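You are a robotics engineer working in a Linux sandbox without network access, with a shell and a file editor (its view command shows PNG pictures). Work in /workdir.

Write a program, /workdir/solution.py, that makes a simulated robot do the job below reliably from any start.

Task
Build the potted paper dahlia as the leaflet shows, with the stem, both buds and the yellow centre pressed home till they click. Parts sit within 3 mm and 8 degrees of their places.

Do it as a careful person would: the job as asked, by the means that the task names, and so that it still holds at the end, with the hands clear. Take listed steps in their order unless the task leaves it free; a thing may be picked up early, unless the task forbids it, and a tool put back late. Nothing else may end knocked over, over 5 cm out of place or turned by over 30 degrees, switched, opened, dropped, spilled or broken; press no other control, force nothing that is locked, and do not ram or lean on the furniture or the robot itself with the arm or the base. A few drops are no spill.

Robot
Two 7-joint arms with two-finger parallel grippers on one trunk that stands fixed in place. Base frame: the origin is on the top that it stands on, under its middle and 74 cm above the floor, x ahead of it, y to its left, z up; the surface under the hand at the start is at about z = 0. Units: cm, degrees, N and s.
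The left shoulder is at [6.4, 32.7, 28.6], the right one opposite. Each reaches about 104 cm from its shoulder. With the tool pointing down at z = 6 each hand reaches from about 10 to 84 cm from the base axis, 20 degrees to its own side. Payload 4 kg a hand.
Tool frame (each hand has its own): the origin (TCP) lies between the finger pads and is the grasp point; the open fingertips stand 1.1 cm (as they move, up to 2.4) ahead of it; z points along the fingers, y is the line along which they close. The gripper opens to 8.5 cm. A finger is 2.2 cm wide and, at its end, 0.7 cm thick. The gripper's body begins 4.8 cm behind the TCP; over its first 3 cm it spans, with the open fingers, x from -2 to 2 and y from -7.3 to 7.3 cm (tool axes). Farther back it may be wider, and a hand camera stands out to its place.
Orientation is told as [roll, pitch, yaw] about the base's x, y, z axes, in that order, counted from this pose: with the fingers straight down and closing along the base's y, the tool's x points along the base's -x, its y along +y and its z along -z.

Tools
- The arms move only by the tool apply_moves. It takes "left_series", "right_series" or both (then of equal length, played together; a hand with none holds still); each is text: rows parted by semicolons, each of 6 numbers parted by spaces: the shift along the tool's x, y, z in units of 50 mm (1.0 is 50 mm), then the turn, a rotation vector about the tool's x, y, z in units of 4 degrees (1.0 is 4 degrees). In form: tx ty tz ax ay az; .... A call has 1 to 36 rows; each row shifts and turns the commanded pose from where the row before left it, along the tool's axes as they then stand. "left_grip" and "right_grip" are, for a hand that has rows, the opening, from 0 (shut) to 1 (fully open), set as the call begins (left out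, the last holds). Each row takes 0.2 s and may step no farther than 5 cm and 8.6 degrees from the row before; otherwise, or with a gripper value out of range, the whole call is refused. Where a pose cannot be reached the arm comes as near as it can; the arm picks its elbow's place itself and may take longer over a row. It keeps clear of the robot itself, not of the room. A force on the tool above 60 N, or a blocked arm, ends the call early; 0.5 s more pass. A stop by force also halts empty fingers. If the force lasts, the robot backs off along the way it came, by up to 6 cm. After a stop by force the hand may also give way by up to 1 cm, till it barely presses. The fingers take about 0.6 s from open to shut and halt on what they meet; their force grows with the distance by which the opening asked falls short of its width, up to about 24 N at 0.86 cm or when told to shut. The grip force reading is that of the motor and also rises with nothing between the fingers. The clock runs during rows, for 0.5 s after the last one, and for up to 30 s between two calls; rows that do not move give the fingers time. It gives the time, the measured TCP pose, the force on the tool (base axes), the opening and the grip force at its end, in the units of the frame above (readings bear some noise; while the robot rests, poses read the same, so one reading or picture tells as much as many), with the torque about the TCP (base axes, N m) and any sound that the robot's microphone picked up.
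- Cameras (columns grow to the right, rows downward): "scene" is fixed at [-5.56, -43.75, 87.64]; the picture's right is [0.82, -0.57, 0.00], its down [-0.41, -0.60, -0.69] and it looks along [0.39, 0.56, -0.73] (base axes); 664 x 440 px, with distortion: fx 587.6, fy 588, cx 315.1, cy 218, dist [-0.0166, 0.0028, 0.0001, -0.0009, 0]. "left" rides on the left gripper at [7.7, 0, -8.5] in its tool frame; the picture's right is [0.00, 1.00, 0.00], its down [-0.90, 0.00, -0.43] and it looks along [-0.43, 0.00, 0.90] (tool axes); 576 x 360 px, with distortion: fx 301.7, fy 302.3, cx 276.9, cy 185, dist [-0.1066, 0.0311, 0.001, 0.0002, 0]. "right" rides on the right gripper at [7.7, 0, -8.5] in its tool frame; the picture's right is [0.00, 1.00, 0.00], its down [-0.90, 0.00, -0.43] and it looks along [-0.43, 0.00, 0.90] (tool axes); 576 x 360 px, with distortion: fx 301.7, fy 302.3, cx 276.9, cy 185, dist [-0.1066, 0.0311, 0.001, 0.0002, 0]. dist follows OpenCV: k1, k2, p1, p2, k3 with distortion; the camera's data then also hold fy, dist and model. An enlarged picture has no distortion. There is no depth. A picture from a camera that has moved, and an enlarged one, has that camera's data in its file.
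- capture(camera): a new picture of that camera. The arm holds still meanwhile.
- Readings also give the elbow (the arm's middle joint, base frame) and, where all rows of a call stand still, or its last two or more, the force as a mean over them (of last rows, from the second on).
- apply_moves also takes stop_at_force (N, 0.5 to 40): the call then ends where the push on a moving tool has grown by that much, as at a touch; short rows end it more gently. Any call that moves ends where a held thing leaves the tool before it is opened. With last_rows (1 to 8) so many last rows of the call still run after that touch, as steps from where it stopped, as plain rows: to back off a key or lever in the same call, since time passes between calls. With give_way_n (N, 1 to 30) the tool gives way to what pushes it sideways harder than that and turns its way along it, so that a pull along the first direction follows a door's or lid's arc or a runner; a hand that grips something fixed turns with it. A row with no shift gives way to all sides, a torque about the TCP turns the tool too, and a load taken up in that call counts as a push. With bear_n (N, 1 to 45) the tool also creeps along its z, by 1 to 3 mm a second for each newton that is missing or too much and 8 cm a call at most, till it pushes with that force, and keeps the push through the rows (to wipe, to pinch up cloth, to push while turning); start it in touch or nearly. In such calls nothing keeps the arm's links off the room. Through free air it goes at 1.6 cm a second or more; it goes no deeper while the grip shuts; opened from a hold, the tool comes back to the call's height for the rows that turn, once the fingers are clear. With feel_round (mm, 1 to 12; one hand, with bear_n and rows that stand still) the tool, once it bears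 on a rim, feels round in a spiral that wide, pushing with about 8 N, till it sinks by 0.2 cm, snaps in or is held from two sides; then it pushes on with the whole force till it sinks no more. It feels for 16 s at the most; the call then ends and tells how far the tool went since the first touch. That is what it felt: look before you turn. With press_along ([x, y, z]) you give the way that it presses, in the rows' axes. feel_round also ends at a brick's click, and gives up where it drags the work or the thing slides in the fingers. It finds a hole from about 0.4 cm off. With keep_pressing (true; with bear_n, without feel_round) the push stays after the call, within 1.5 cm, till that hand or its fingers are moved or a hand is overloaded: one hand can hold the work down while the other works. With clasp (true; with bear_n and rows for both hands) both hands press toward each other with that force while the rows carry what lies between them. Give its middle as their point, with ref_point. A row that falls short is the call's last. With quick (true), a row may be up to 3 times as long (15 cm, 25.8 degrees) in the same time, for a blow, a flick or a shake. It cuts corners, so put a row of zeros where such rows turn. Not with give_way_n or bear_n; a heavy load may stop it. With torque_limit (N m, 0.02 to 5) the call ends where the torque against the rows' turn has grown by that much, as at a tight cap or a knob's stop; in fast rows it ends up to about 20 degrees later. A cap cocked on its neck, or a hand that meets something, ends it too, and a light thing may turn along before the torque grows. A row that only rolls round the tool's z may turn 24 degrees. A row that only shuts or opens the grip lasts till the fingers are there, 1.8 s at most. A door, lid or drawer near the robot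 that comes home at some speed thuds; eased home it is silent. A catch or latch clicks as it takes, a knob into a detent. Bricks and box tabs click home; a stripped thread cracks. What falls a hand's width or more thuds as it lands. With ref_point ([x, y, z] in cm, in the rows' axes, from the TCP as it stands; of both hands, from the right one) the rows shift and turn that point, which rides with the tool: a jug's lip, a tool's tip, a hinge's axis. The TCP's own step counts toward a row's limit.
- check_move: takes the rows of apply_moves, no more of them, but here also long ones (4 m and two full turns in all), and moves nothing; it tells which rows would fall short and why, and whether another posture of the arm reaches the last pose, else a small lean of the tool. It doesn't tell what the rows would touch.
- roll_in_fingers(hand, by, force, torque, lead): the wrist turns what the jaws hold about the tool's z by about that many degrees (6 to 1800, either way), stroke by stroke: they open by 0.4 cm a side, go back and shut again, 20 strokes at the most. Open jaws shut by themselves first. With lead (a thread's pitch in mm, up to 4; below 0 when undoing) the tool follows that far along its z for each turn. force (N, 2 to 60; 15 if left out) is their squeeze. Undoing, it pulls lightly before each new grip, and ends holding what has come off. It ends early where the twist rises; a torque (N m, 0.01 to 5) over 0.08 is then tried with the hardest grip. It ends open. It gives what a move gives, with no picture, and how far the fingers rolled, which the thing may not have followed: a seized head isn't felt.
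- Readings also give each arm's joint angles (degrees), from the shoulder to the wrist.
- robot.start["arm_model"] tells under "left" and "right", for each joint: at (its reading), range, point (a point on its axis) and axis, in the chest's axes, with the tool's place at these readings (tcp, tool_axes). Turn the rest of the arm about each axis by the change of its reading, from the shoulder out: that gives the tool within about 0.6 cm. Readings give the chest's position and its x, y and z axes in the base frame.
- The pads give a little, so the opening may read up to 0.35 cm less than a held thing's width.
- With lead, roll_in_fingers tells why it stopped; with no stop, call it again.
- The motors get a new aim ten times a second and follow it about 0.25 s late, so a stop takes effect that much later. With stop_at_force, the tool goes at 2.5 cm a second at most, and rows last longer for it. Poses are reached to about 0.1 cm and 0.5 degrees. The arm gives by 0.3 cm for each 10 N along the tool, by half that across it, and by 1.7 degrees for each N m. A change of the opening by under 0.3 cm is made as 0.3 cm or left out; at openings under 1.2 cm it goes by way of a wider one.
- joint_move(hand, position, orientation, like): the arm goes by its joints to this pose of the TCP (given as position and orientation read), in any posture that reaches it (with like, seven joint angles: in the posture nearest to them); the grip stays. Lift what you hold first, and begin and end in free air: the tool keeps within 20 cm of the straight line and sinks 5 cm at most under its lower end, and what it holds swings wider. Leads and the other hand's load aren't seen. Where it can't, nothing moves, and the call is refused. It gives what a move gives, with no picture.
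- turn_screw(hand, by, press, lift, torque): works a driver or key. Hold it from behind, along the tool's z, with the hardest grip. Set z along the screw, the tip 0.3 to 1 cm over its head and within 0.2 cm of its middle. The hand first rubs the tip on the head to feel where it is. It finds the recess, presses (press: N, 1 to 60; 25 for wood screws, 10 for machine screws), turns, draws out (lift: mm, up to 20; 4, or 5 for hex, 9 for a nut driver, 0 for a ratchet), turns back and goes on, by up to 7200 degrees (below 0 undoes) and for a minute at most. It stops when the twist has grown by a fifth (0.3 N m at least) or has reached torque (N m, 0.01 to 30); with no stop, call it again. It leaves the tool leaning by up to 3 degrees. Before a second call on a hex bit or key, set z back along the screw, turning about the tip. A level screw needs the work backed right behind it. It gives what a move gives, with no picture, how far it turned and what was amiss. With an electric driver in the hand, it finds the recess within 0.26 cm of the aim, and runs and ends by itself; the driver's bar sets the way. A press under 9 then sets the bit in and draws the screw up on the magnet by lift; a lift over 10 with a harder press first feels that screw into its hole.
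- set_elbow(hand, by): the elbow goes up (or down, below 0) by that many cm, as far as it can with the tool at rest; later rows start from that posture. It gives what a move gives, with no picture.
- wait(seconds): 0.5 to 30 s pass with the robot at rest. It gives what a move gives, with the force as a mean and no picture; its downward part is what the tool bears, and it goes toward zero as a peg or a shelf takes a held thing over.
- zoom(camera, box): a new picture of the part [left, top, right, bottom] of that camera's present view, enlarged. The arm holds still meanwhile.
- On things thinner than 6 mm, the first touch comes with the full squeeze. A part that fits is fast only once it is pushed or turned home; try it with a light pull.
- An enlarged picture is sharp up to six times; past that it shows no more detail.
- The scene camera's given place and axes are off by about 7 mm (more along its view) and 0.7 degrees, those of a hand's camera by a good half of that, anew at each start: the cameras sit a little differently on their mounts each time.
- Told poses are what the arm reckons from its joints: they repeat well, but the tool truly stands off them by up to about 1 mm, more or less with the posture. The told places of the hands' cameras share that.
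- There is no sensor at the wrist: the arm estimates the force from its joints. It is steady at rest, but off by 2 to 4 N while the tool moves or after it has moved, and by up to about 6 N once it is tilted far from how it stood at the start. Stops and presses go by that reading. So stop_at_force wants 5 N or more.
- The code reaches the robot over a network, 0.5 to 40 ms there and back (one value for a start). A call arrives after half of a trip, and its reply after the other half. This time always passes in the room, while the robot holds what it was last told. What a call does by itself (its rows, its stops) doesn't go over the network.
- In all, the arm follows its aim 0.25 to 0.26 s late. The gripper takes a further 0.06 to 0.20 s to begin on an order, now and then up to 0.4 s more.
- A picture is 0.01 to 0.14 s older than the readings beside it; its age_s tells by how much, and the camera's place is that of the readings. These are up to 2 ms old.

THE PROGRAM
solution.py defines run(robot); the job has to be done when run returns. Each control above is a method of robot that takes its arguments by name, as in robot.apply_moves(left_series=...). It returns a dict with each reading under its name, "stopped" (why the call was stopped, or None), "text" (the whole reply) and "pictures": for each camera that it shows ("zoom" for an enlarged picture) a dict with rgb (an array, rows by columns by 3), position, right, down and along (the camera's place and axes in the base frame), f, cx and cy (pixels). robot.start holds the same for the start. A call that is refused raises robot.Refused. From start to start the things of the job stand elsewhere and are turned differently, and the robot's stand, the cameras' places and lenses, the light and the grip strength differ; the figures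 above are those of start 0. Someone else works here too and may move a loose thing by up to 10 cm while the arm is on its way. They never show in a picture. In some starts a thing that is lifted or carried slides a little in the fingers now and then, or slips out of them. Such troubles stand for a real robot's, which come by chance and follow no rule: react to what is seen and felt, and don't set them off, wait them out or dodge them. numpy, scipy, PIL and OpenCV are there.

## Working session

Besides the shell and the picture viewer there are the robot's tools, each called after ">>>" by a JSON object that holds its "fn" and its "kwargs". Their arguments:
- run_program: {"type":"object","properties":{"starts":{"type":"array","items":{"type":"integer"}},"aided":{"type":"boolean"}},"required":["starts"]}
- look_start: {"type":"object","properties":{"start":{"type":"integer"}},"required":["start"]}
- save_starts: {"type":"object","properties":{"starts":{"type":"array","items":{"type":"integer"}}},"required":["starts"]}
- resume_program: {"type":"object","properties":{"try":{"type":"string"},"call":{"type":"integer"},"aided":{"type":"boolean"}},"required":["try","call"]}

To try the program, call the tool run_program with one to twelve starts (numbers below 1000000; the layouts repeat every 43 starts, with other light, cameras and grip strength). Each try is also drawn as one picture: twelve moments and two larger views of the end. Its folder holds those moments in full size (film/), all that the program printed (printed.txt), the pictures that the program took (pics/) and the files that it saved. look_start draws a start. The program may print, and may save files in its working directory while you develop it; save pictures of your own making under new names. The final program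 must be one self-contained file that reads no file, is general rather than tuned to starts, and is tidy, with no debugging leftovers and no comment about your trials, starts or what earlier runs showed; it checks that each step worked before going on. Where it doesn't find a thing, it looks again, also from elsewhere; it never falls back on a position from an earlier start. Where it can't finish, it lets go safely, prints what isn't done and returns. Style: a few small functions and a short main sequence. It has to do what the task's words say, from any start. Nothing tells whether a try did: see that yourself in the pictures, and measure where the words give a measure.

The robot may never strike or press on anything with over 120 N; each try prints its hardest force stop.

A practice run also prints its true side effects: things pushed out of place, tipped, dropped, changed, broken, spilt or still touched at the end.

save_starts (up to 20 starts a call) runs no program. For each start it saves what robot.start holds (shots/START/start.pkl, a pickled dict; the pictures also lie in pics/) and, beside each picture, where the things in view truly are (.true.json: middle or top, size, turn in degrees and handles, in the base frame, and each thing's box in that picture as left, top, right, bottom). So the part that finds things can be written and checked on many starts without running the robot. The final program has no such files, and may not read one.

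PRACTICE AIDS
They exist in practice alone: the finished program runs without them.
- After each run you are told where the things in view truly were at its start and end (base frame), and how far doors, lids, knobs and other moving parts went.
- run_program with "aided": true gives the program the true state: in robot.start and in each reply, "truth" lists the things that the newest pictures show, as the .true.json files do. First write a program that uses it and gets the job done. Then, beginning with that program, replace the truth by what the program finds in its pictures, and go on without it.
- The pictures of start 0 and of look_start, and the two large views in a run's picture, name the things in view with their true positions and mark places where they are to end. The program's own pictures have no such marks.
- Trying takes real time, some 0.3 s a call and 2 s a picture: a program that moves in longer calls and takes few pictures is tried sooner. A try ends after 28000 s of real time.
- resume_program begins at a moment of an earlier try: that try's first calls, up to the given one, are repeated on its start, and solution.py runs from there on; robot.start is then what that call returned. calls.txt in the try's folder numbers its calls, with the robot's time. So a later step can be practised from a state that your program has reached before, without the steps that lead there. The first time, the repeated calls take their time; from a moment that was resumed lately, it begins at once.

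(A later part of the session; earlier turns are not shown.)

```bash
cd /workdir && ls && cat mk.sh && wc -l clean.py solution.py && ls runs | tail -20
```

```text
clean.py
data.py
dbg.py
e1.py
e2.py
e3.py
e4.py
e5.py
e6.py
e60.py
e61.py
e62.py
e63.py
e64.py
e65.py
e7.py
e8.py
e9.py
ed.py
ex.py
ex13.sh
last.sh
lib0.py
lv.py
mk.sh
mkres.py
mont.py
o.txt
o0.pkl
o1.pkl
o1.txt
o2.txt
o_a.txt
o_b.txt
o_old.txt
pics
pr.sh
runs
shots
slides.py
sm_views.pkl
sm_zoom.pkl
solution.py
sq.sh
src
src_027
src_028
src_038
src_042
src_048
src_063
src_069
start0
stray_fit0.pkl
stray_fit1.pkl
stray_guess.pkl
strays.pkl
t1.py
t10.py
t11.py
t12.py
t13.py
t14.py
t15.py
t16.py
t17.py
t18.py
t19.py
t2.py
t20.py
t21.py
t22.py
t23.py
t24.py
t25.py
t26.py
t27.py
t28.py
t29.py
t3.py
t30.py
t31.py
t32.py
t33.py
t34.py
t35.py
t36.py
t37.py
t38.py
t39.py
t4.py
t40.py
t41.py
t5.py
t50.py
t51.py
t52.py
t53.py
t6.py
t7.py
t8.py
t9.py
t_cal.py
t_col.py
t_find.py
t_lf.py
t_near.py
t_near2.py
t_near3.py
t_off.py
t_plan.py
t_plan2.py
t_room.py
t_shape.py
t_sock.py
t_st.py
t_sv.py
tool_layouts.py
tr.py
tv.py
verdicts.pkl
x1.py
x10.py
x11.py
x12.py
x13.py
x13a.py
x14.py
x15.py
x2.py
x3.py
x4.py
x5.py
x6.py
x7.py
x8.py
x9.py
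#!/bin/bash
cd /workdir; cat src/a_model.py src/b_plan.py src/d_edges.py src/e_find.py src/c_hand.py src/f_bench.py src/g_steps.py > clean.py
if [ "$1" = final ]; then cp clean.py solution.py; else cat clean.py dbg.py > solution.py; fi
python3 -c "import solution" && (python3 -m pyflakes clean.py 2>/dev/null; wc -l clean.py)
  1262 clean.py
  1358 solution.py
  2620 total
066_start7
066_start8
067_start13
067_start16
067_start19
067_start7
067_start8
068_start16
069_start4323
069_start4324
069_start4325
069_start4326
069_start4327
069_start4328
069_start4329
069_start4330
069_start4331
069_start4332
069_start4333
069_start4334
```

```bash
cd /workdir && sed -n 1,420p clean.py
```

```text
"""Builds the potted paper dahlia: stem, two buds, four rings and the centre, in the leaflet's order.

Lengths are in cm, angles in degrees, forces in N; places are in the robot's base frame.
"""
from collections import Counter, namedtuple
from dataclasses import dataclass
from typing import NamedTuple

import cv2
import numpy as np
from scipy.optimize import least_squares
from scipy.spatial.transform import Rotation

X, Y, UP = np.eye(3)


def unit(v):
    return v / np.linalg.norm(v, axis=-1, keepdims=True)


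def turn(axis, degrees):
    """Rotation matrices about one axis."""
    angles = np.radians(np.asarray(degrees, float))
    return Rotation.from_rotvec(angles.reshape(-1, 1) * axis).as_matrix().reshape(angles.shape + (3, 3))


def swing(a, b):
    """The shortest rotation that takes direction a to direction b."""
    normal = np.cross(a, b)
    size = np.linalg.norm(normal)
    return turn(normal / max(size, 1e-9), np.degrees(np.arctan2(size, a @ b)))


def frame(first, hint):
    """Axes of which the first is given and the second is as near to the hint as can be."""
    third = unit(np.cross(first, hint))
    return np.c_[first, np.cross(third, first), third]


# ---------------------------------------------------------------- the parts

class Trouble(Exception):
    """A step did not work out."""


class Pose(NamedTuple):
    """Of a round part: the middle of its lower end, and the way to its top."""
    foot: np.ndarray
    axis: np.ndarray

    def at(self, heights):
        return self.foot + np.multiply.outer(heights, self.axis)

    def lies(self):
        return abs(self.axis[2]) < 0.6


@dataclass(eq=False)
class Grip:
    """A way for the fingers to hold a part."""
    hold: float         # this point of its axis ...
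    at: np.ndarray      # ... goes to this point of the tool: one for all of the axes, or one for each
    width: float
    opening: float
    axes: np.ndarray    # the directions that its axis may have in the tool, the best first
    frail: bool = False
    sink: float = 0     # so much deeper the fingertips feel for the paper round a short hub

    def poses(self):
        """The poses that the part may have in the tool."""
        return [Pose(foot, axis) for foot, axis in zip(self.at - self.hold * self.axes, self.axes)]

    def release(self):
        return max(self.width + 0.6, 2.4)


@dataclass(eq=False)
class Kind:
    """A kind of part: its size, the height of its foot when home, and the grips to build it in or just to move it."""
    name: str
    length: float
    radius: float
    seat: float
    grips: tuple = ()
    spare_grips: tuple = ()


def leaning(*degrees):
    return turn(Y, degrees) @ -UP


def by_hub(end, depth, leans=(0, -16, 16, -24, -32, -40)):
    """The fingertips reach so deep over one end of a ring's hub; when they lean, their lower corners do."""
    tips = np.outer(np.sign(leans), 0.85 * X) + (0, 0, 2.37)
    return Grip(end, tips + depth * leaning(*leans), 1.8, 2.35, leaning(*leans) * (1 if end else -1), sink=0.5)


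def by_head(*leans):
    """The pads take the head of a lying bud, the nearer to their lower corners the more they lean over the table."""
    at = np.outer(np.array(leans) - 79 * np.sign(leans), X / 100) + (0, 0, 1.55)
    return Grip(5.25, at, 2.45, 3.6, leaning(*leans), True)


ACROSS = leaning(-79, 79, -65, 65, -95, 95, -55, 55, -110, 110, -45, 45, -125, 125)
LENGTHWISE = np.array([(0, 0.9945, -0.105), (0, -0.9945, -0.105)])
BY_STUB = by_hub(0, 0.25, (0, 16, 24, -24))  # for a ring that lies upside down
POT = Kind("pot", 7.5, 5.65, 0)
STEM = Kind("stem", 15.8, 0.9, 5.4, (Grip(12.3, (0, 0, 0), 0.6, 4.0, leaning(0, 8, -8, 16, -16)),
                                     Grip(6.0, (-0.4, 0, 1.85), 1.0, 3.0, leaning(50, 40, 60))),
            (Grip(6.0, (0, 0, 1.75), 1.0, 3.0, ACROSS),))
BUD = Kind("bud", 6.3, 1.25, 5.7, (by_head(-68, -76, -60, 50, 40, 32, 24, 60),),
           (Grip(5.25, (0, 0, 1.55), 2.45, 3.6, ACROSS, True), Grip(2.9, (0, 0, 1.85), 1.0, 2.2, ACROSS[:6]),
            Grip(3.15, (0.6, 0, 1.2), 6.15, 7.4, LENGTHWISE, True)))
LEAF = Kind("leaf ring", 1.3, 8.2, 14.5, (by_hub(1.3, 0.75),))
LARGE = Kind("large ring", 2.7, 7.4, 15.8, (by_hub(1.4, 0.62),))
MEDIUM = Kind("medium ring", 3.2, 5.3, 17.2, (by_hub(1.4, 0.5),))
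SMALL = Kind("small ring", 3.2, 2.6, 18.6,
             (Grip(1.4, (0, 0, 1.9), 4.95, 6.2, leaning(0, -8, 8, -16, -24, -32, -40), True),))
CENTRE = Kind("centre", 2.8, 1.1, 20.0, (Grip(2.2, (-0.5, 0, 1.75), 2.2, 3.4, leaning(-70, -78, -62)),),
              (Grip(1.8, (0, 0, 1.75), 2.2, 3.4, ACROSS), Grip(1.4, (0.3, 0, 1.6), 2.8, 4.0, LENGTHWISE)))
ORDER = STEM, BUD, BUD, LEAF, LARGE, MEDIUM, SMALL, CENTRE
RINGS = LEAF, LARGE, MEDIUM, SMALL
SOCKET_PITCH = 3.0
DOWEL_TOP = STEM.seat + STEM.length


# ---------------------------------------------------------------- choosing a hand and a posture

UPPER_ARM, FOREARM, WRIST = 42.08, 31.44, 30.95
JOINT_LOW = np.array([-175, -126, -175, 8, -175, 5, -175])
JOINT_HIGH = np.array([175, 126, 175, 145, 175, 117, 175])
SWIVELS = np.arange(-45.0, 46, 15)
CRUISE = 39.0  # height of the tool on long ways
PARK = np.array([22.0, 58.0, 40.0])
CAMERA = np.array([7.7, 0, -8.5]), turn(Y, -25.5) @ turn(UP, 90)  # its place and axes on the tool, as built
# Balls (x, y, z, radius) that cover the gripper's body, its camera and the wrist, in the tool's axes.
HAND_BALLS = np.array([[0, 0, -6.6, 2.2], [0, 4.6, -6, 2.2], [0, -4.6, -6, 2.2], [0, 0, -11, 4.2],
                       [7.2, 0, -10, 2.8], [5.3, 3, -14.5, 2.8], [5.3, -3, -14.5, 2.8], [-3.5, 0, -10, 2.7],
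                       [0, 0, -16, 4.6], [0, 0, -21, 4.6], [0, 0, -26, 4.8], [0, 0, -31, 5.2]])
# Obstacles are posts, that is upright cylinders (x, y, radius, bottom, top). These are the mast and the shoulders.
ROBOT_POSTS = [(0, 0, 4.5, 0, 12), (-7, 0, 5, 0, 70)] + [
    (6, y, radius, bottom, 35) for y in (33, -33) for radius, bottom in ((4.8, 0), (5.8, 22))]
TABLE_POST = (0, 0, 500, -50, 0)
Visit = namedtuple("Visit", "cost side path axes joints")  # the path runs from cruising height down to the pose
Grasp = namedtuple("Grasp", "cost grip held visit")        # held is the part's pose in the tool's axes


def by_cost(plan):
    return plan.cost


def shoulder(side):
    return np.array([6.0, 33.0 * side, 28.58])


def arm_postures(side, position, axes, swivel):
    """Joint angles for poses of the tool and a swivel of the elbow, and the elbow's place."""
    w = position - WRIST * axes[..., 2] - shoulder(side)
    bend = np.arccos(np.clip(((w ** 2).sum(-1) - UPPER_ARM ** 2 - FOREARM ** 2) / (2 * UPPER_ARM * FOREARM), -1, 1))
    roll = np.radians(swivel) * side + 0 * bend
    out, on = FOREARM * np.sin(bend), UPPER_ARM + FOREARM * np.cos(bend)
    reach = np.sqrt(np.maximum(w[..., 0] ** 2 + w[..., 1] ** 2 - (out * np.sin(roll)) ** 2, 0))
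    pitch = np.degrees(np.arctan2(reach, w[..., 2]) - np.arctan2(out * np.cos(roll), on))
    yaw = np.degrees(np.arctan2(w[..., 1], w[..., 0]) - np.arctan2(out * np.sin(roll), reach))
    roll, bend = np.degrees(roll), np.where(reach > 10, np.degrees(bend), 0)
    upper = turn(UP, yaw) @ turn(Y, pitch)
    m = np.swapaxes(upper @ turn(UP, roll) @ turn(Y, bend), -1, -2) @ axes @ np.diag([-1.0, -1.0, 1.0])
    wrist = np.degrees([side * np.arctan2(m[..., 1, 2], m[..., 0, 2]), np.arccos(np.clip(m[..., 2, 2], -1, 1)),
                        side * np.arctan2(m[..., 2, 1], -m[..., 2, 0])])
    return np.stack([-side * yaw, pitch, side * roll, bend, *wrist], -1), shoulder(side) + UPPER_ARM * upper[..., 2]


def tool_at(side, joints):
    """The pose of the tool at these joint angles."""
    yaw, pitch, roll, bend, *wrist = joints * (-side, 1, side, 1, side, 1, side)
    upper = turn(UP, yaw) @ turn(Y, pitch)
    fore = upper @ turn(UP, roll) @ turn(Y, bend)
    axes = fore @ turn(UP, wrist[0]) @ turn(Y, wrist[1]) @ turn(UP, wrist[2] + 180)
    return shoulder(side) + UPPER_ARM * upper[:, 2] + FOREARM * fore[:, 2] + WRIST * axes[:, 2], axes


def fingertip(gap):
    """How far the fingertips stand ahead of the tool's origin."""
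    return np.sqrt(5.715 ** 2 - (gap / 2 - 0.5) ** 2) - 3.33


def finger_balls(gap):
    """Balls that cover both fingers at this opening, and the space between them."""
    one = np.array([[0.7, 0.35, -0.4, 0.4], [-0.7, 0.35, -0.4, 0.4], [0, 0.6, -2.0, 0.9], [0, 1.2, -3.7, 1.3],
                    [0, 2.0, -5.5, 1.8]]) + [0, gap / 2, fingertip(gap), 0]
    return np.r_[one, one * [1, -1, 1, 1], one[2:4] * [1, 0, 1, 1]]


def load_balls(kind, held):
    """Balls that cover a held part and the camera's line of sight to its foot."""
    if kind in RINGS:
        rim = turn(held.axis, np.arange(0, 360, 30)) @ unit(np.cross(held.axis, X))
        return np.c_[held.at(1) + rim * (kind.radius - 1), np.full(12, 0.7)]
    centres = np.r_[held.at(np.linspace(0.5, kind.length - 1, 4)), np.linspace(held.foot, CAMERA[0], 9)[1:-2]]
    return np.c_[centres, np.full(10, 0.7)]


def clearance(centres, radii, posts):
    """The free room round each ball."""
    x, y, radius, bottom, top = np.array(posts, np.float32).T
    centres = centres.astype(np.float32)[..., None]
    across = np.hypot(centres[..., 0, :] - x, centres[..., 1, :] - y) - radius
    along = np.maximum(bottom - centres[..., 2, :], centres[..., 2, :] - top)
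    outside = np.hypot(np.maximum(across, 0), np.maximum(along, 0))
    return (outside + np.minimum(np.maximum(across, along), 0)).min(-1) - radii


def ways_down(side, position, axes, way, height):
    """Paths from cruising height down to poses of the tool: along `way`, but kept within easy reach higher up."""
    low = position[:, 2:]
    rises = np.linspace(np.maximum(height - low, 11), 10 + 0 * low, 4)
    upper = position + way / way[..., 2:] * rises
    wrist = upper - WRIST * axes[..., 2] - shoulder(side)
    reach, rise = np.linalg.norm(wrist[..., :2], axis=-1, keepdims=True), np.minimum(wrist[..., 2:], 55)
    farthest = np.sqrt(69.0 ** 2 - rise ** 2) - np.maximum(rise - 38, 0)
    easy = np.clip(reach, np.linspace(27, 0, 4)[:, None, None], farthest)
    upper[:3] += (wrist * [1, 1, 0] * (easy / reach - 1))[:3]
    return np.stack([*upper, position + 4 * way, position], 1)


def best_visit(side, paths, axes, gap, posts, load):
    """The path that keeps the joints farthest from their limits and the hand farthest from the obstacles."""
    joints, elbow = arm_postures(side, paths[:, None], axes[:, None, None], SWIVELS[:, None])
    margin = np.minimum(joints - JOINT_LOW, JOINT_HIGH - joints).min((-1, -2))
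    twist = np.abs(np.diff(joints, axis=-2)).max((-1, -2))

    def placed(balls, places=paths):
        return places[:, :, None] + np.einsum("nij,kj->nki", axes, balls[:, :3])[:, None], balls[:, 3]

    other_arm = [(6, -33 * side, 6.5, 28, 75), (PARK[0], -PARK[1] * side, 11, 35, 80)]
    robot = ROBOT_POSTS + other_arm
    posts = [TABLE_POST] + robot + posts
    centres, radii = placed(HAND_BALLS)
    upper_arm = shoulder(side) + (elbow - shoulder(side))[..., None, :] * np.linspace(0.15, 0.75, 4)[:, None]
    wrist = centres[:, None, :, -1]
    room = np.linalg.norm(centres[:, None, :, 3:, None] - upper_arm[..., None, :, :], axis=-1) - radii[3:, None] - 5
    room = np.minimum(room.min((-1, -2, -3)), clearance(centres, radii, posts).min((-1, -2))[:, None])
    room = np.minimum(room, clearance(np.linspace(elbow, wrist, 4)[:-1], 5, robot).min((0, -1)))
    swept = np.concatenate([*np.linspace(paths[:, :-2], paths[:, 1:-1], 3, endpoint=False), paths[:, -2:]], 1)
    tight = np.minimum(clearance(*placed(finger_balls(gap), swept), posts).min((-1, -2)),
                       clearance(*placed(load, swept[:, :-1]), posts).min((-1, -2)) / 2)
    cost = (np.maximum(22 - margin, 0) ** 2 / 60 + np.abs(SWIVELS) / 30 + np.maximum(twist - 30, 0) / 5
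            + np.maximum(3 - room, 0) ** 2 + 20 * np.maximum(0.3 - tight, 0)[:, None]
            + np.maximum(-wrist[..., 0].min(-1) - 3, 0) ** 2 / 12)
    cost[(margin < 3) | (twist > 150) | (room < 0.3) | (tight < -0.1)[:, None]] = np.inf
    i, j = np.unravel_index(cost.argmin(), cost.shape)
    return Visit(cost[i, j], side, paths[i], axes[i], joints[i, j, 0])


def plan_visit(side, kind, gap, held, pose, posts):
    """The best way, of all round the part's axis, for one hand to have a part, held so, at a pose."""
    if pose.lies():
        axes = turn(pose.axis, [0, -10, 10] * 2) @ frame(pose.axis, -UP) @ frame(held.axis, UP - X / 99).T
        ways = unit(np.r_[0.2 * UP - axes[:3, :, 2], UP - axes[:3, :, 2] * (kind in RINGS)])
    else:
        axes = turn(pose.axis, np.arange(0, 360, 15)) @ frame(pose.axis, X) @ frame(held.axis, Y).T
        ways = np.tile(pose.axis * np.sign(pose.axis[2]), (len(axes), 1))
        if kind in RINGS and pose.foot[2] < 6 and held.axis[0]:  # aslant, a ring comes out from under the flower
            axes, ways = np.r_[axes, axes], np.r_[ways, -axes[:, :, 2]]
    paths = ways_down(side, pose.foot - axes @ held.foot, axes, ways, CRUISE + 6 * (kind is STEM))
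    return best_visit(side, paths, axes, gap, posts, load_balls(kind, held))


def plan_grasps(kind, grips, pose, posts):
    """Every way to take a part with one of these grips."""
    for side in (1, -1):
        for grip in grips:
            for rank, held in enumerate(grip.poses(), 4 * grips.index(grip)):
                visit = plan_visit(side, kind, grip.opening, held, pose, posts)
                if np.isfinite(visit.cost):
                    yield Grasp(visit.cost + 1.2 * rank, grip, held, visit)


def plan_transfer(kind, grasps, goals, posts):
    """The best of these grasps for bringing the part to one of the goals with the same hand, at the whole cost."""
    best = Grasp(np.inf, None, None, None)
    for grasp in sorted(grasps, key=by_cost):
        if grasp.cost < best.cost:
            side, gap = grasp.visit.side, grasp.grip.release()
            visits = [plan_visit(side, kind, gap, grasp.held, goal, posts) for goal in goals]
            best = min(best, grasp._replace(cost=grasp.cost + min(visits, key=by_cost).cost), key=by_cost)
    return best


def part_posts(kind, pose):
    if pose.lies():
        return [(x, y, kind.radius, 0, z + kind.radius) for x, y, z in pose.at(np.arange(0.8, kind.length, 1.3))]
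    return [(*pose.foot[:2], kind.radius, *sorted(pose.at([0, kind.length])[:, 2]))]


def block_posts(centre, along):
    return [(*(centre + s * along + t * np.cross(UP, along))[:2], 1.1, 0, 2.8)
            for s in np.linspace(-8.2, 8.2, 14) for t in (-1.15, 1.15)]


def leaflet_posts(middle, back):
    """The leaflet stands on an edge with this middle and leans back."""
    return [(*(middle + s * np.cross(UP, back) + depth * back)[:2], 1.8, 0, min(2 * depth - 1, 26.5))
            for depth in (1.8, 4, 6.5, 9, 11.5, 14) for s in np.linspace(-19.8, 19.8, 15)]


# ---------------------------------------------------------------- fitting shapes to the edges in pictures

RANDOM = np.random.default_rng(0)
OPPONENT = np.array([[0.33, 0.34, 0.33], [1.2, -1.2, 0], [0.4, 0.4, -0.8]], np.float32)  # brightness, red, yellow
TINTS = np.array([[1, -1, 0], [0, 1, -1], [0.33, 0.34, 0.33]], np.float32)  # red, yellow, brightness
Colour = namedtuple("Colour", "red yellow spread darkest", defaults=[-9])  # in logarithms, counted from the wood's


class View:
    """An enlarged picture, so one without distortion, with its camera's place and the tint of the wood in it."""

    def __init__(self, picture, eye, axes, wood):
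        self.eye, self.axes, self.wood = eye, axes, wood
        self.focus, self.middle = picture["f"], np.array([picture["cx"], picture["cy"]])
        self.rgb = picture["rgb"].astype(np.float32)
        self.colours = np.log(self.rgb + 20) @ OPPONENT.T
        self.tints = np.log(cv2.GaussianBlur(self.rgb, None, 0.7) + 8) @ TINTS.T
        self.slopes = {}

    def mask(self, colour):
        red, yellow, light = np.moveaxis(self.tints - self.wood, -1, 0)
        like = (np.hypot(red - colour.red, yellow - colour.yellow) < colour.spread) & (light > colour.darkest)
        return like.astype(np.float32)

    def pixels(self, points):
        ahead = (points - self.eye) @ self.axes
        return self.middle + self.focus * ahead[..., :2] / np.maximum(ahead[..., 2:], 0.1)

    def shows(self, pixels):
        """Whether pixels lie in the picture and clear of the open fingers."""
        across, down = np.moveaxis(pixels - self.middle, -1, 0) / self.focus
        return ((pixels > 1) & (pixels + 2 < self.rgb.shape[1::-1])).all(-1) & ((down < 0.16) | (abs(across) < 0.36))

    def sample(self, image, pixels):
        flat = np.resize(pixels.astype(np.float32), (pixels.size // 2048 + 1, 1024, 2))
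        values = cv2.remap(image, flat, None, cv2.INTER_LINEAR).reshape((-1,) + image.shape[2:])
        return values[:pixels.size // 2].reshape(pixels.shape[:-1] + image.shape[2:])

    def edginess(self, points, tangents, blur):
        """From 0 to 1: how clear an edge runs through each point along its tangent."""
        if blur not in self.slopes:
            smooth = cv2.GaussianBlur(self.colours, None, blur) * (2.5 * blur / 8)
            du, dv = cv2.Sobel(smooth, -1, 1, 0), cv2.Sobel(smooth, -1, 0, 1)
            peak = cv2.dilate(np.sqrt((du * du + dv * dv).sum(2)), np.ones((5, 5)))
            self.slopes[blur] = np.dstack([(du * du).sum(2), (du * dv).sum(2), (dv * dv).sum(2), peak])
        pixels = self.pixels(points)
        u, v = np.moveaxis(unit(self.pixels(points + 0.01 * tangents) - pixels + 1e-9), -1, 0)
        uu, uv, vv, peak = np.moveaxis(self.sample(self.slopes[blur], pixels), -1, 0)
        across = np.maximum(uu * v * v - 2 * uv * u * v + vv * u * u, 0)
        step = np.maximum(np.sqrt(across) - 0.7 * np.sqrt(np.maximum(uu + vv - across, 0)), 0)
        return step / (peak + 0.2)


def freedoms(shifts=(), turns=()):
    """The shifts and turns (vectors, each of a likely size) by which a shape may be off, as rows of six."""
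    return np.array([np.r_[v, 0, 0, 0] for v in shifts] + [np.r_[0, 0, 0, v] for v in turns])


def fit(view, edges, pivot, free, rounds=18, count=400):
    """Moves a shape till it lies on the edges in a view; `edges(eye)` gives its visible points and their tangents.

    Draws trial motions round the best so far, ever closer. Returns the turn about the pivot, the shift and how well
    the edges match, from 0 to 1.
    """
    mean, spread = np.zeros(len(free)), np.eye(len(free))
    for i in range(rounds):
        trials = np.r_[[mean], RANDOM.multivariate_normal(mean, spread, count * (1 + 3 * (i == 0)))]
        motions = trials @ free
        shifts, turns = motions[:, None, :3], Rotation.from_rotvec(motions[:, 3:], degrees=True).as_matrix()
        points, tangents = edges(pivot + (view.eye - pivot - shifts[0, 0]) @ turns[0])
        points, tangents = pivot + shifts + (points - pivot) @ turns.swapaxes(1, 2), tangents @ turns.swapaxes(1, 2)
        scatter = np.median(view.pixels(points[:40]).std(0).max(-1)) if points.size else 1
        blur = min((1.2, 2, 3, 4.5), key=lambda b: abs(b - scatter / 3))
        match = view.edginess(points, tangents, blur).sum(1) / max(points.shape[1], 30)
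        best = trials[np.argsort(0.004 * (trials ** 2).sum(1) - match)[:count // 16]]
        spread = 0.75 * np.atleast_2d(np.cov(best.T)) + 0.25 * spread
        mean = best.mean(0)
    return turns[0], shifts[0, 0], match[0]


def straight_edges(lines, count=12):
    """Points and tangents along lines given by their ends."""
    starts, ends = np.moveaxis(np.array(lines, float), 1, 0)
    points = np.linspace(starts, ends, count)
    return points.reshape(-1, 3), np.broadcast_to(unit(ends - starts), points.shape).reshape(-1, 3)


# A round shape: its profile as (height, radius), the stretches of height whose flanks are smooth, and its sharp rims.
Shape = namedtuple("Shape", "profile flanks rims")


def hub(top):
    return Shape([(0, 0.9), (top - 0.11, 0.9)], [], [(0.25, 0.9), (top, 0.85), (top, 0.425), (top - 0.1, 0.325)])


def dowel(seat):
    """What stands out of the stack of hubs, with the heights counted from the table."""
    return Shape([(0, 0.85), (seat - 0.01, 0.85), (seat, 0.3), (DOWEL_TOP - 0.2, 0.3), (DOWEL_TOP, 0.15)],
                 [(seat, DOWEL_TOP)], [(seat, 0.85), (DOWEL_TOP - 0.2, 0.3), (DOWEL_TOP, 0.15)])


def socket(bore):
    return Shape([(0, 0), (1, 0)], [], [(POT.length, bore + 0.32), (POT.length - 0.1, bore)])


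FACE = Shape([(0.11, 0.9), (1.4, 0.9)], [], [(0, 0.9), (0, 0.425), (0.1, 0.325)])  # either end of a hub
SOCKETS = {STEM: socket(0.41), BUD: socket(0.315)}
SHAPES = {
    STEM: Shape([(0, 0.2), (0.25, 0.39), (2.09, 0.39), (2.1, 0.68), (2.5, 0.68), (2.9, 0.48), (8.2, 0.48), (8.9, 0.9),
                 (9.09, 0.9), (9.1, 0.3), (15.8, 0.3)], [(0, 2), (2.9, 8.2)],
                [(0, 0.2), (0.25, 0.39), (2.1, 0.68), (9.09, 0.9), (9.1, 0.3)]),
    BUD: Shape([(0, 0.12), (0.25, 0.3), (1.79, 0.3), (1.8, 0.55), (2, 0.55), (2.4, 0.35), (3.45, 0.35), (4.15, 0.7),
                (4.6, 0.95), (5.6, 1.2), (6.3, 0.5)], [(0, 1.8), (1.8, 4.15)],
               [(0, 0.12), (0.25, 0.3), (1.8, 0.55), (4.15, 0.7)]),
```

```bash
cd /workdir && sed -n 420,760p clean.py
```

```text
               [(0, 0.12), (0.25, 0.3), (1.8, 0.55), (4.15, 0.7)]),
    CENTRE: Shape([(0, 0.9), (1.4, 0.9), (2.2, 1.1), (2.55, 0.7), (2.8, 0.1)], [(0, 1.4), (1.4, 2.8)],
                  [(0, 0.9), (2.2, 1.1)]),
    LEAF: hub(1.3), LARGE: hub(1.4), MEDIUM: hub(1.4), SMALL: hub(1.4)}


def round_edges(shape, pose, eye):
    """Points and tangents of the edges that a round shape shows to an eye."""
    heights, radii = np.array(shape.profile).T
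    away = pose.foot - eye
    depth = away @ pose.axis
    back = unit(away - depth * pose.axis)
    frame = np.array([back, np.cross(pose.axis, back), pose.axis])
    points, tangents = [np.zeros((0, 3))], [np.zeros((0, 3))]
    for low, high in shape.flanks:
        s = np.linspace(low + 0.03, high - 0.03, int(4 + 9 * (high - low) ** 0.6))
        r = np.interp(s, heights, radii)
        slope = (np.interp(s + 0.02, heights, radii) - r) / 0.02
        cos = (slope * (depth + s) - r) / (away @ back)
        for sin in np.sqrt(np.maximum(1 - cos ** 2, 0)) * [[1], [-1]]:
            points.append(np.c_[r * cos, r * sin, s][abs(cos) < 1])
            tangents.append(np.c_[slope * cos, slope * sin, 1 + 0 * s][abs(cos) < 1])
    for s, r in shape.rims:
        a = np.linspace(0, 2 * np.pi, int(20 + 30 * r ** 0.5), endpoint=False)
        points.append(np.c_[r * np.cos(a), r * np.sin(a), s + 0 * a])
        tangents.append(np.c_[-np.sin(a), np.cos(a), 0 * a])
    points, tangents = np.concatenate(points), np.concatenate(tangents)
    sight = points + np.geomspace(0.12, 14, 30)[:, None, None] * unit(-frame @ away - points)
    hidden = np.hypot(sight[..., 0], sight[..., 1]) < np.interp(sight[..., 2], heights, radii, 0, 0) - 0.015
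    return pose.foot + points[~hidden.any(0)] @ frame, tangents[~hidden.any(0)] @ frame


def fit_round(view, shape, pose, pivot, free):
    """The pose of a round shape that matches the view best, and how well."""
    turned, shift, match = fit(view, lambda eye: round_edges(shape, pose, eye), pivot, free)
    return Pose(pivot + shift + turned @ (pose.foot - pivot), turned @ pose.axis), match


def fit_face(view, guess, slack, tilt):
    """The pose of the end face of a hub, with its axis leading into the hub, and how well it matches the view."""
    free = freedoms([slack * X, slack * Y, 3 * slack * unit(guess.foot - view.eye)], np.diag([tilt, tilt, 2 * tilt]))
    return fit_round(view, FACE, guess, guess.foot, free)


def other_end(kind, pose):
    """From the pose of a ring to that of its hub's top face, or back."""
    return Pose(pose.at(kind.grips[0].hold), -pose.axis)


def level_circles(middles, radius, count=24):
    spokes = turn(UP, np.linspace(0, 360, count, endpoint=False)) @ X
    return np.concatenate([m + radius * spokes for m in middles]), np.tile(np.cross(UP, spokes), (len(middles), 1))


def fit_level(view, parts, pivot, slack, yaws):
    """Fits level edges, given round a pivot, from each of the yaws; gives the pivot, the turn and the match."""
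    fits = []
    for first in turn(UP, yaws):
        points, tangents = (np.concatenate(part) @ first.T for part in zip(*parts))
        free = freedoms([slack * X, slack * Y], [min(30 * slack, 12) * UP])
        turned, shift, match = fit(view, lambda eye: (pivot + points, tangents), pivot, free)
        fits.append((pivot + shift, turned @ first, match))
    return max(fits, key=lambda found: found[2])


def fit_pot(view, middle, slack, yaws):
    """The pot's middle on the table, the direction of its row of sockets, and how well they match the view."""
    sides = np.outer([-1, 1], SOCKET_PITCH * X)
    parts = (level_circles(sides, 0.32), level_circles(sides, 0.63),
             level_circles([0 * X], 0.73), level_circles([0 * X], 5.15, 40))
    top, turned, match = fit_level(view, parts, middle + POT.length * UP, slack, yaws)
    return top * (1, 1, 0), turned @ X, match


def fit_block(view, middle):
    """The direction of the drilled block, from the outline of its top and its spare holes."""
    corners = np.array([(9.2, 2.2, 0), (-9.2, 2.2, 0), (-9.2, -2.2, 0), (9.2, -2.2, 0)])
    parts = straight_edges(np.stack([corners, np.roll(corners, 1, 0)], 1)), level_circles([7 * X, -7 * X], 0.36, 12)
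    return fit_level(view, parts, middle * (1, 1, 0) + 2.8 * UP, 0.3, np.arange(0, 180, 20))[1] @ X


def fit_camera(view):
    """The true place and axes of a hand's camera, from its view of the open finger pads; all in the tool's axes."""
    pad = np.array([[(-1.1, 0.03, -0.6), (-1.1, 0.03, -3.5)], [(1.1, 0.175, -0.6), (1.1, 0.175, -3.5)],
                    [(1.1, 0.69, -0.6), (1.1, 0.69, -3.5)], [(1.1, 0.2, -3.75), (1.1, 0.65, -3.75)],
                    [(-0.5, 0, -0.02), (0.5, 0, -0.02)], [(1, 0.15, -0.14), (1, 0.65, -0.14)],
                    [(-0.9, 0, -3.75), (0.9, 0, -3.75)]]) + (0, 4.26, 1.1)
    edges = straight_edges(np.r_[pad, pad * (1, -1, 1)])
    free = freedoms(np.diag([0.3, 0.3, 0.55]), 0.4 * np.eye(3))
    turned, shift, _ = max((fit(view, lambda eye: edges, np.zeros(3), free, 24) for _ in range(4)), key=lambda f: f[2])
    return turned.T @ (view.eye - shift), turned.T @ view.axes


# ---------------------------------------------------------------- finding things by their colours

WOOD, PAPER, CLAY = Colour(0, 0, 0.24), Colour(-0.19, -0.32, 0.15, -0.3), Colour(0.22, -0.04, 0.14)
RED, ORANGE, PINK = Colour(1.15, -0.6, 0.5), Colour(0.6, 0.55, 0.4), Colour(0.32, -0.39, 0.24)
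YELLOW, GREEN = Colour(0.03, 1.2, 0.55), Colour(-0.58, 0.35, 0.45)
LEAFY, MOSS = Colour(-0.7, 0.58, 0.22), Colour(-0.34, 0.13, 0.14)

# A mark is a colour, the stretch of a part's axis and the level radii round that where it shows, and its least share.
MARKS = {
    POT: [(MOSS, (7.4, 7.4), (2, 4.9), 1), (CLAY, (7.5, 7.5), (5.4, 5.4), 0.8), (WOOD, (3, 3), (8, 9), 0.5)],
    LEAF: [(LEAFY, (0.7, 0.7), (1.5, 5), 1), (MOSS, (1.3, 1.3), (0.5, 0.7), 0.3), (WOOD, (0, 0), (8.5, 9), 0.5)],
    LARGE: [(RED, (1.2, 1.2), (1.5, 6), 1), (GREEN, (1.4, 1.4), (0.4, 0.7), 0.6), (WOOD, (1, 1), (8, 9), 0.5)],
    MEDIUM: [(ORANGE, (1.4, 1.4), (1.5, 4.5), 1), (GREEN, (1.4, 1.4), (0.4, 0.7), 0.6), (WOOD, (1, 1), (6, 7), 0.5)],
    SMALL: [(PINK, (1.5, 2.4), (1.4, 2.2), 1), (WOOD, (1.6, 1.6), (3.2, 3.6), 0.7)],
    BUD: [(ORANGE, (5.3, 5.3), (0.2, 0.8), 1), (WOOD, (0, 4), (2, 2.5), 0.6), (GREEN, (2.2, 4), (0, 0.1), 1)],
    CENTRE: [(YELLOW, (1.4, 1.4), (0.3, 0.9), 1), (WOOD, (1.4, 1.4), (2.1, 2.5), 0.7)],
    STEM: [(GREEN, (2.4, 9), (0, 0.2), 1), (WOOD, (12.5, 15.5), (0, 0), 0.8), (WOOD, (-3, 0), (0, 0), 0.4),
           (WOOD, (2, 9), (1.7, 1.7), 0.8), (WOOD, (4, 7), (3, 4), 0.8)]}
# How parts rest on the table, if not upright on it: the height of the foot and the tilt of the axis.
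RESTS = {STEM: [(0.7, 0), (0.6, 88)], BUD: [(0.2, 79)], CENTRE: [(0.9, 84), (0, 0)]}
TABLE = np.stack(np.meshgrid(np.arange(-24, 76, 0.4), np.arange(-72, 72, 0.4), 0), -1).reshape(-1, 3)
SPIRAL = turn(UP, 137.5 * np.arange(24)) @ X


def placements(views, marks, places, yaws):
    """The scores, places and yaws at which the colours in the views agree with marks (colour, points, least share)."""
    places, yaws = np.repeat(places, len(yaws), 0), np.tile(yaws, len(places))
    scores = np.ones(len(places))
    for colour, points, least in marks:
        points = places[:, None] + points @ turn(UP, yaws).swapaxes(1, 2)
        hits = seen = 0
        for view in views:
            pixels = view.pixels(points)
            shown = view.shows(pixels)
            hits, seen = hits + (view.sample(view.mask(colour), pixels) * shown).mean(1), seen + shown.mean(1)
        share = hits / np.maximum(seen, 0.6)
        scores = scores * np.minimum(share / least, 1 + share / 20)
        scores, places, yaws = (values[scores > 0.4] for values in (scores, places, yaws))
    return scores, places, yaws


def marks_round(kind, axis):
    """A part's marks as points round its foot."""
    return [(colour, np.outer(np.linspace(*along, 24), axis) + np.linspace(*radii, 24)[:, None] * SPIRAL, least)
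            for colour, along, radii, least in MARKS[kind]]


def sightings(view, kind, fallen):
    """The rough pose of each thing in a view that has the colours of this kind of part, the likeliest first.

    A ring that may have fallen need not have bare wood round it.
    """
    found = []
    for height, tilt in RESTS.get(kind, [(0, 0)]):
        axis = turn(Y, tilt) @ UP
        key = np.mean(MARKS[kind][0][1]) * axis
        marks = [(colour, points - key, least) for colour, points, least in marks_round(kind, axis)]
        marks = marks[:-1] if fallen else marks
        core = marks[0][1][::8] * (0 if kind is STEM and tilt else 1)
        places = placements([view], [(marks[0][0], core, 1)], TABLE + (height + key[2]) * UP, [0])[1]
        places = placements([view], marks[:2], places, [0])[1] if kind is BUD else places
        scores, places, yaws = placements([view], marks, places, np.arange(0, 360, 10 if tilt else 360))
        while scores.any():
            best = scores.argmax()
            near = np.linalg.norm(places - places[best], axis=1) < 2.5
            middle, turned = places[near & (scores > 0.9 * scores[best])].mean(0), turn(UP, yaws[best])
            found.append((scores[best], Pose(middle - turned @ key, turned @ axis)))
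            scores[near] = 0
    return [pose for score, pose in sorted(found, key=lambda sighting: -sighting[0])]


def fit_tipped_cup(view, middle):
    """The pose of the small ring on its side that is outlined like the pink patch in a view, and how well."""
    spokes = turn(UP, np.arange(0, 360, 15)) @ X
    cup = np.concatenate([h * UP + r * spokes for h, r in ((0.35, 1.2), (1.75, 2.32), (2.85, 2.5), (3, 2.4))])
    patch = np.argwhere(cv2.morphologyEx(view.mask(PINK), cv2.MORPH_OPEN, np.ones((5, 5))))[:, ::-1]
    extents, scale = (patch @ spokes.T[:2]).max(0, initial=-1e3), (middle - view.eye) @ view.axes[:, 2] / view.focus

    def misfit(guess):
        points = (*guess[:2], 0.66) + cup @ (turn(UP, guess[2]) @ turn(Y, 47.5)).T
        return ((view.pixels(points) @ spokes.T[:2]).max(0) - extents) * scale

    best = min((least_squares(misfit, (*middle[:2], yaw)) for yaw in range(0, 360, 45)), key=lambda found: found.cost)
    return Pose(np.r_[best.x[:2], 0.66], turn(UP, best.x[2]) @ turn(Y, 47.5) @ UP), 0.55 - 3 * best.fun.std()


def fit_fallen_ring(view, kind, spot):
    """The pose of a ring that shows towards a spot but may lie at any height, askew or upside down; and the match.

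    The hub stands far out of the petals' upper side only. The match is 0 where the view leaves that in doubt.
    """
    sight = unit(spot - view.eye)
    guesses = view.eye + np.outer(np.arange(2, 24, 3) - view.eye[2], sight / sight[2])
    face, match = max((fit_face(view, Pose(guess, -UP), 0.45, 15) for guess in guesses), key=lambda found: found[1])
    slant, (_, near, side) = np.degrees(np.arccos(face.axis @ sight)), frame(face.axis, -sight).T
    probes = face.foot + np.array([0.87 * near + 0.8 * face.axis, 0.65 * side, 1.3 * side])
    flank, *known = view.sample(view.tints[..., :2].copy(), view.pixels(probes))
    from_hub, from_petal = np.linalg.norm(known - flank, axis=1)
    petals = view.sample(view.mask(MARKS[kind][0][0]), view.pixels(face.foot + 1.7 * SPIRAL @ view.axes.T))
    seen = match > 0.42 and petals.mean() > 0.4
    if seen and 22 < slant < 58:
        return face if from_hub > (6 if kind is SMALL else 2.5) * from_petal else other_end(kind, face), match
    return fit_tipped_cup(view, spot) if kind is SMALL and not (seen and face.axis[2] < -0.9) else (face, 0)


def find_leaflet(views):
    """The leaflet as posts, if it stands ahead of the robot; it is known by where its white sheet meets the wood."""
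    edge, face = np.outer(np.linspace(-20.5, 20.5, 24), Y), np.array([0.45, 0, 0.89])
    ends = np.outer(np.tile([-1, 1], 6), Y)
    ahead = TABLE[TABLE[:, 0] > 20]
    rim = placements(views, [(PAPER, 0 * SPIRAL[:1], 1), (WOOD, 1.5 * SPIRAL[:12], 0.6)], ahead, [0])[1]
    marks = [(WOOD, edge - 0.8 * X, 0.9), (PAPER, edge + 0.7 * face, 0.9), (PAPER, edge + 9 * face, 0.5),
             (WOOD, 22.5 * ends + 1.5 * X, 0.8), (PAPER, 20.2 * ends + np.outer(np.linspace(1, 6, 12), face), 0.8)]
    scores, places, yaws = placements(views, marks, rim, np.arange(-50, 51, 2))
    best = scores >= 0.97 * scores.max(initial=0)
    return leaflet_posts(places[best].mean(0), turn(UP, yaws[best].mean()) @ X) if scores.any() else []


# ---------------------------------------------------------------- a hand and its camera

TOOL_DOWN = np.diag([-1.0, 1.0, -1.0])
FULL_GAP = 8.5
STILL = np.zeros((1, 6))
PICTURE, LENS_MIDDLE, LENS_FOCUS = np.array([576, 360]), np.array([277, 185]), 302


class Hand:
    """One arm. It keeps the pose that it was last told, since rows count from there."""

    def __init__(self, robot, side):
        self.robot, self.side, self.name = robot, side, "left" if side > 0 else "right"
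        self.reply, self.parked = robot.start, False
        self.aim = self.pose()
        self.strength, self.mount, self.wood = None, CAMERA, None
        self.load, self.clicked = None, False

    def read(self, what):
        return np.array(self.reply[f"{self.name}_{what}"])

    def pose(self):
        told = Rotation.from_euler("xyz", self.read("orientation"), degrees=True)
        return self.read("position"), told.as_matrix() @ TOOL_DOWN

    def note(self, reply):
        """Takes in the reply to a move; false if the move was stopped."""
        self.reply, self.parked = reply, False
        self.clicked |= "snap" in reply.get("heard", "")
        if reply["stopped"]:
            self.aim = self.pose()
            if "left the tool" in reply["stopped"] and self.load:
                kind, self.load = self.load.kind, None
                raise Trouble(f"the {kind.name} slipped out of the fingers")
        return not reply["stopped"]

    def play(self, rows, gap=None, **how):
        if gap is not None:
            how[f"{self.name}_grip"] = gap / FULL_GAP
        how[f"{self.name}_series"] = "; ".join(" ".join(f"{v:.5f}" for v in row) for row in rows)
        return self.note(self.robot.apply_moves(**how))

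    def follow(self, path, axes=None, step=3.5, **how):
        """Goes straight through the places of a path while turning to `axes`; false if it did not get to the end."""
        position, turned = self.aim
        axes, rows = turned if axes is None else axes, []
        for place in np.atleast_2d(path):
            spin = Rotation.from_matrix(turned.T @ axes).as_rotvec(degrees=True)
            count = int(max(np.linalg.norm(place - position) / step, np.linalg.norm(spin) / 6)) + 1
            for i in range(count):
                now = turned @ Rotation.from_rotvec(spin * i / count, degrees=True).as_matrix()
                rows.append(np.r_[now.T @ (place - position) / 5, spin / 4] / count)
            position, turned = place, axes
        self.aim = position, axes
        done = all(self.play(rows[i:i + 36], **how) for i in range(0, len(rows), 36))
        reached, turned = self.pose()
        if done and np.linalg.norm(reached - position) < 0.6 and min(np.diag(turned.T @ axes)) > 0.999:
            return True
        self.aim = reached, turned
        return False

    def move(self, path, axes=None, **how):
        """Follows a path to its end."""
        if not self.follow(path, axes, **how):
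            raise Trouble(f"the {self.name} arm did not get where it was to go")

    def touch(self, goal, step=0.15):
        """Goes slowly to a place unless it meets something first; gives how far short of it it stands."""
        self.follow(goal, step=step, stop_at_force=6)
        return np.linalg.norm(self.read("position") - goal)

    def press(self, force, rows=10, **how):
        """Bears straight down and then eases off."""
        down = (self.aim[1].T @ -UP).tolist()
        self.play(STILL.repeat(rows, 0), bear_n=force, press_along=down, **how)
        self.play(STILL.repeat(6, 0), bear_n=1, press_along=down)
        self.aim = self.pose()

    def grip(self, gap):
        self.play(STILL, gap)
        return self.read("finger_gap")

    def squeeze(self, width):
        """Shuts the fingers on a thing of about this width, firmly but no harder than paper bears."""
        self.grip(width + 0.3)
        for asked in width - 8 / self.strength - np.array([0.26, 0.59]):
            gap = self.grip(asked)
            if self.read("finger_force") > 5:
                break
        return gap

    def rise(self):
        """Goes up to cruising height, or nearly: straight up at first, or aslant if the arm is at full stretch."""
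        for first in (3, 2):
            position, axes = self.aim
            path = ways_down(self.side, position[None], axes[None], UP, CRUISE)[0, first::-1]
            if position[2] < CRUISE - 1:
                self.follow(path if position[2] < CRUISE - 11 else np.r_[path[-1, :2], CRUISE])
            if self.aim[0][2] > CRUISE - 8:
                return
        raise Trouble(f"the {self.name} arm can't rise")

    def travel(self, position, axes, joints=None, splits=3):
        """Goes by the joints to a pose at cruising height; in stages if the whole way is refused."""
        if joints is None:
            postures = arm_postures(self.side, position, axes, SWIVELS)[0]
            margin = np.minimum(postures - JOINT_LOW, JOINT_HIGH - postures).min(-1)
            joints = postures[(np.minimum(margin, 20) - np.abs(SWIVELS) / 10).argmax()]
        told = Rotation.from_matrix(axes @ TOOL_DOWN).as_euler("xyz", degrees=True)
        try:
            reply = self.robot.joint_move(hand=self.name, position=position.tolist(), orientation=told.tolist(),
                                          like=joints.tolist())
        except self.robot.Refused as refusal:
            if not splits:
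                raise Trouble(f"the {self.name} arm is stuck: {refusal}")
            stages = (self.read("joint angles") + joints) / 2 + np.outer(np.arange(-30, 31, 3), np.eye(7)[1])
            stage = min(stages, key=lambda stage: abs(tool_at(self.side, stage)[0][2] - CRUISE - 4))
            self.travel(*tool_at(self.side, stage), stage, splits - 1)
            return self.travel(position, axes, joints, splits - 1)
        self.aim = position, axes
        if not self.note(reply):
            raise Trouble(f"the {self.name} arm was stopped on its way")

    def approach(self, visit, gap=None):
        """Goes to 10 cm from the end of a visit."""
        self.rise()
        self.travel(visit.path[0], visit.axes, visit.joints)
        self.move(visit.path[1:4], gap=gap)

    def leave(self, visit, gap=None):
```

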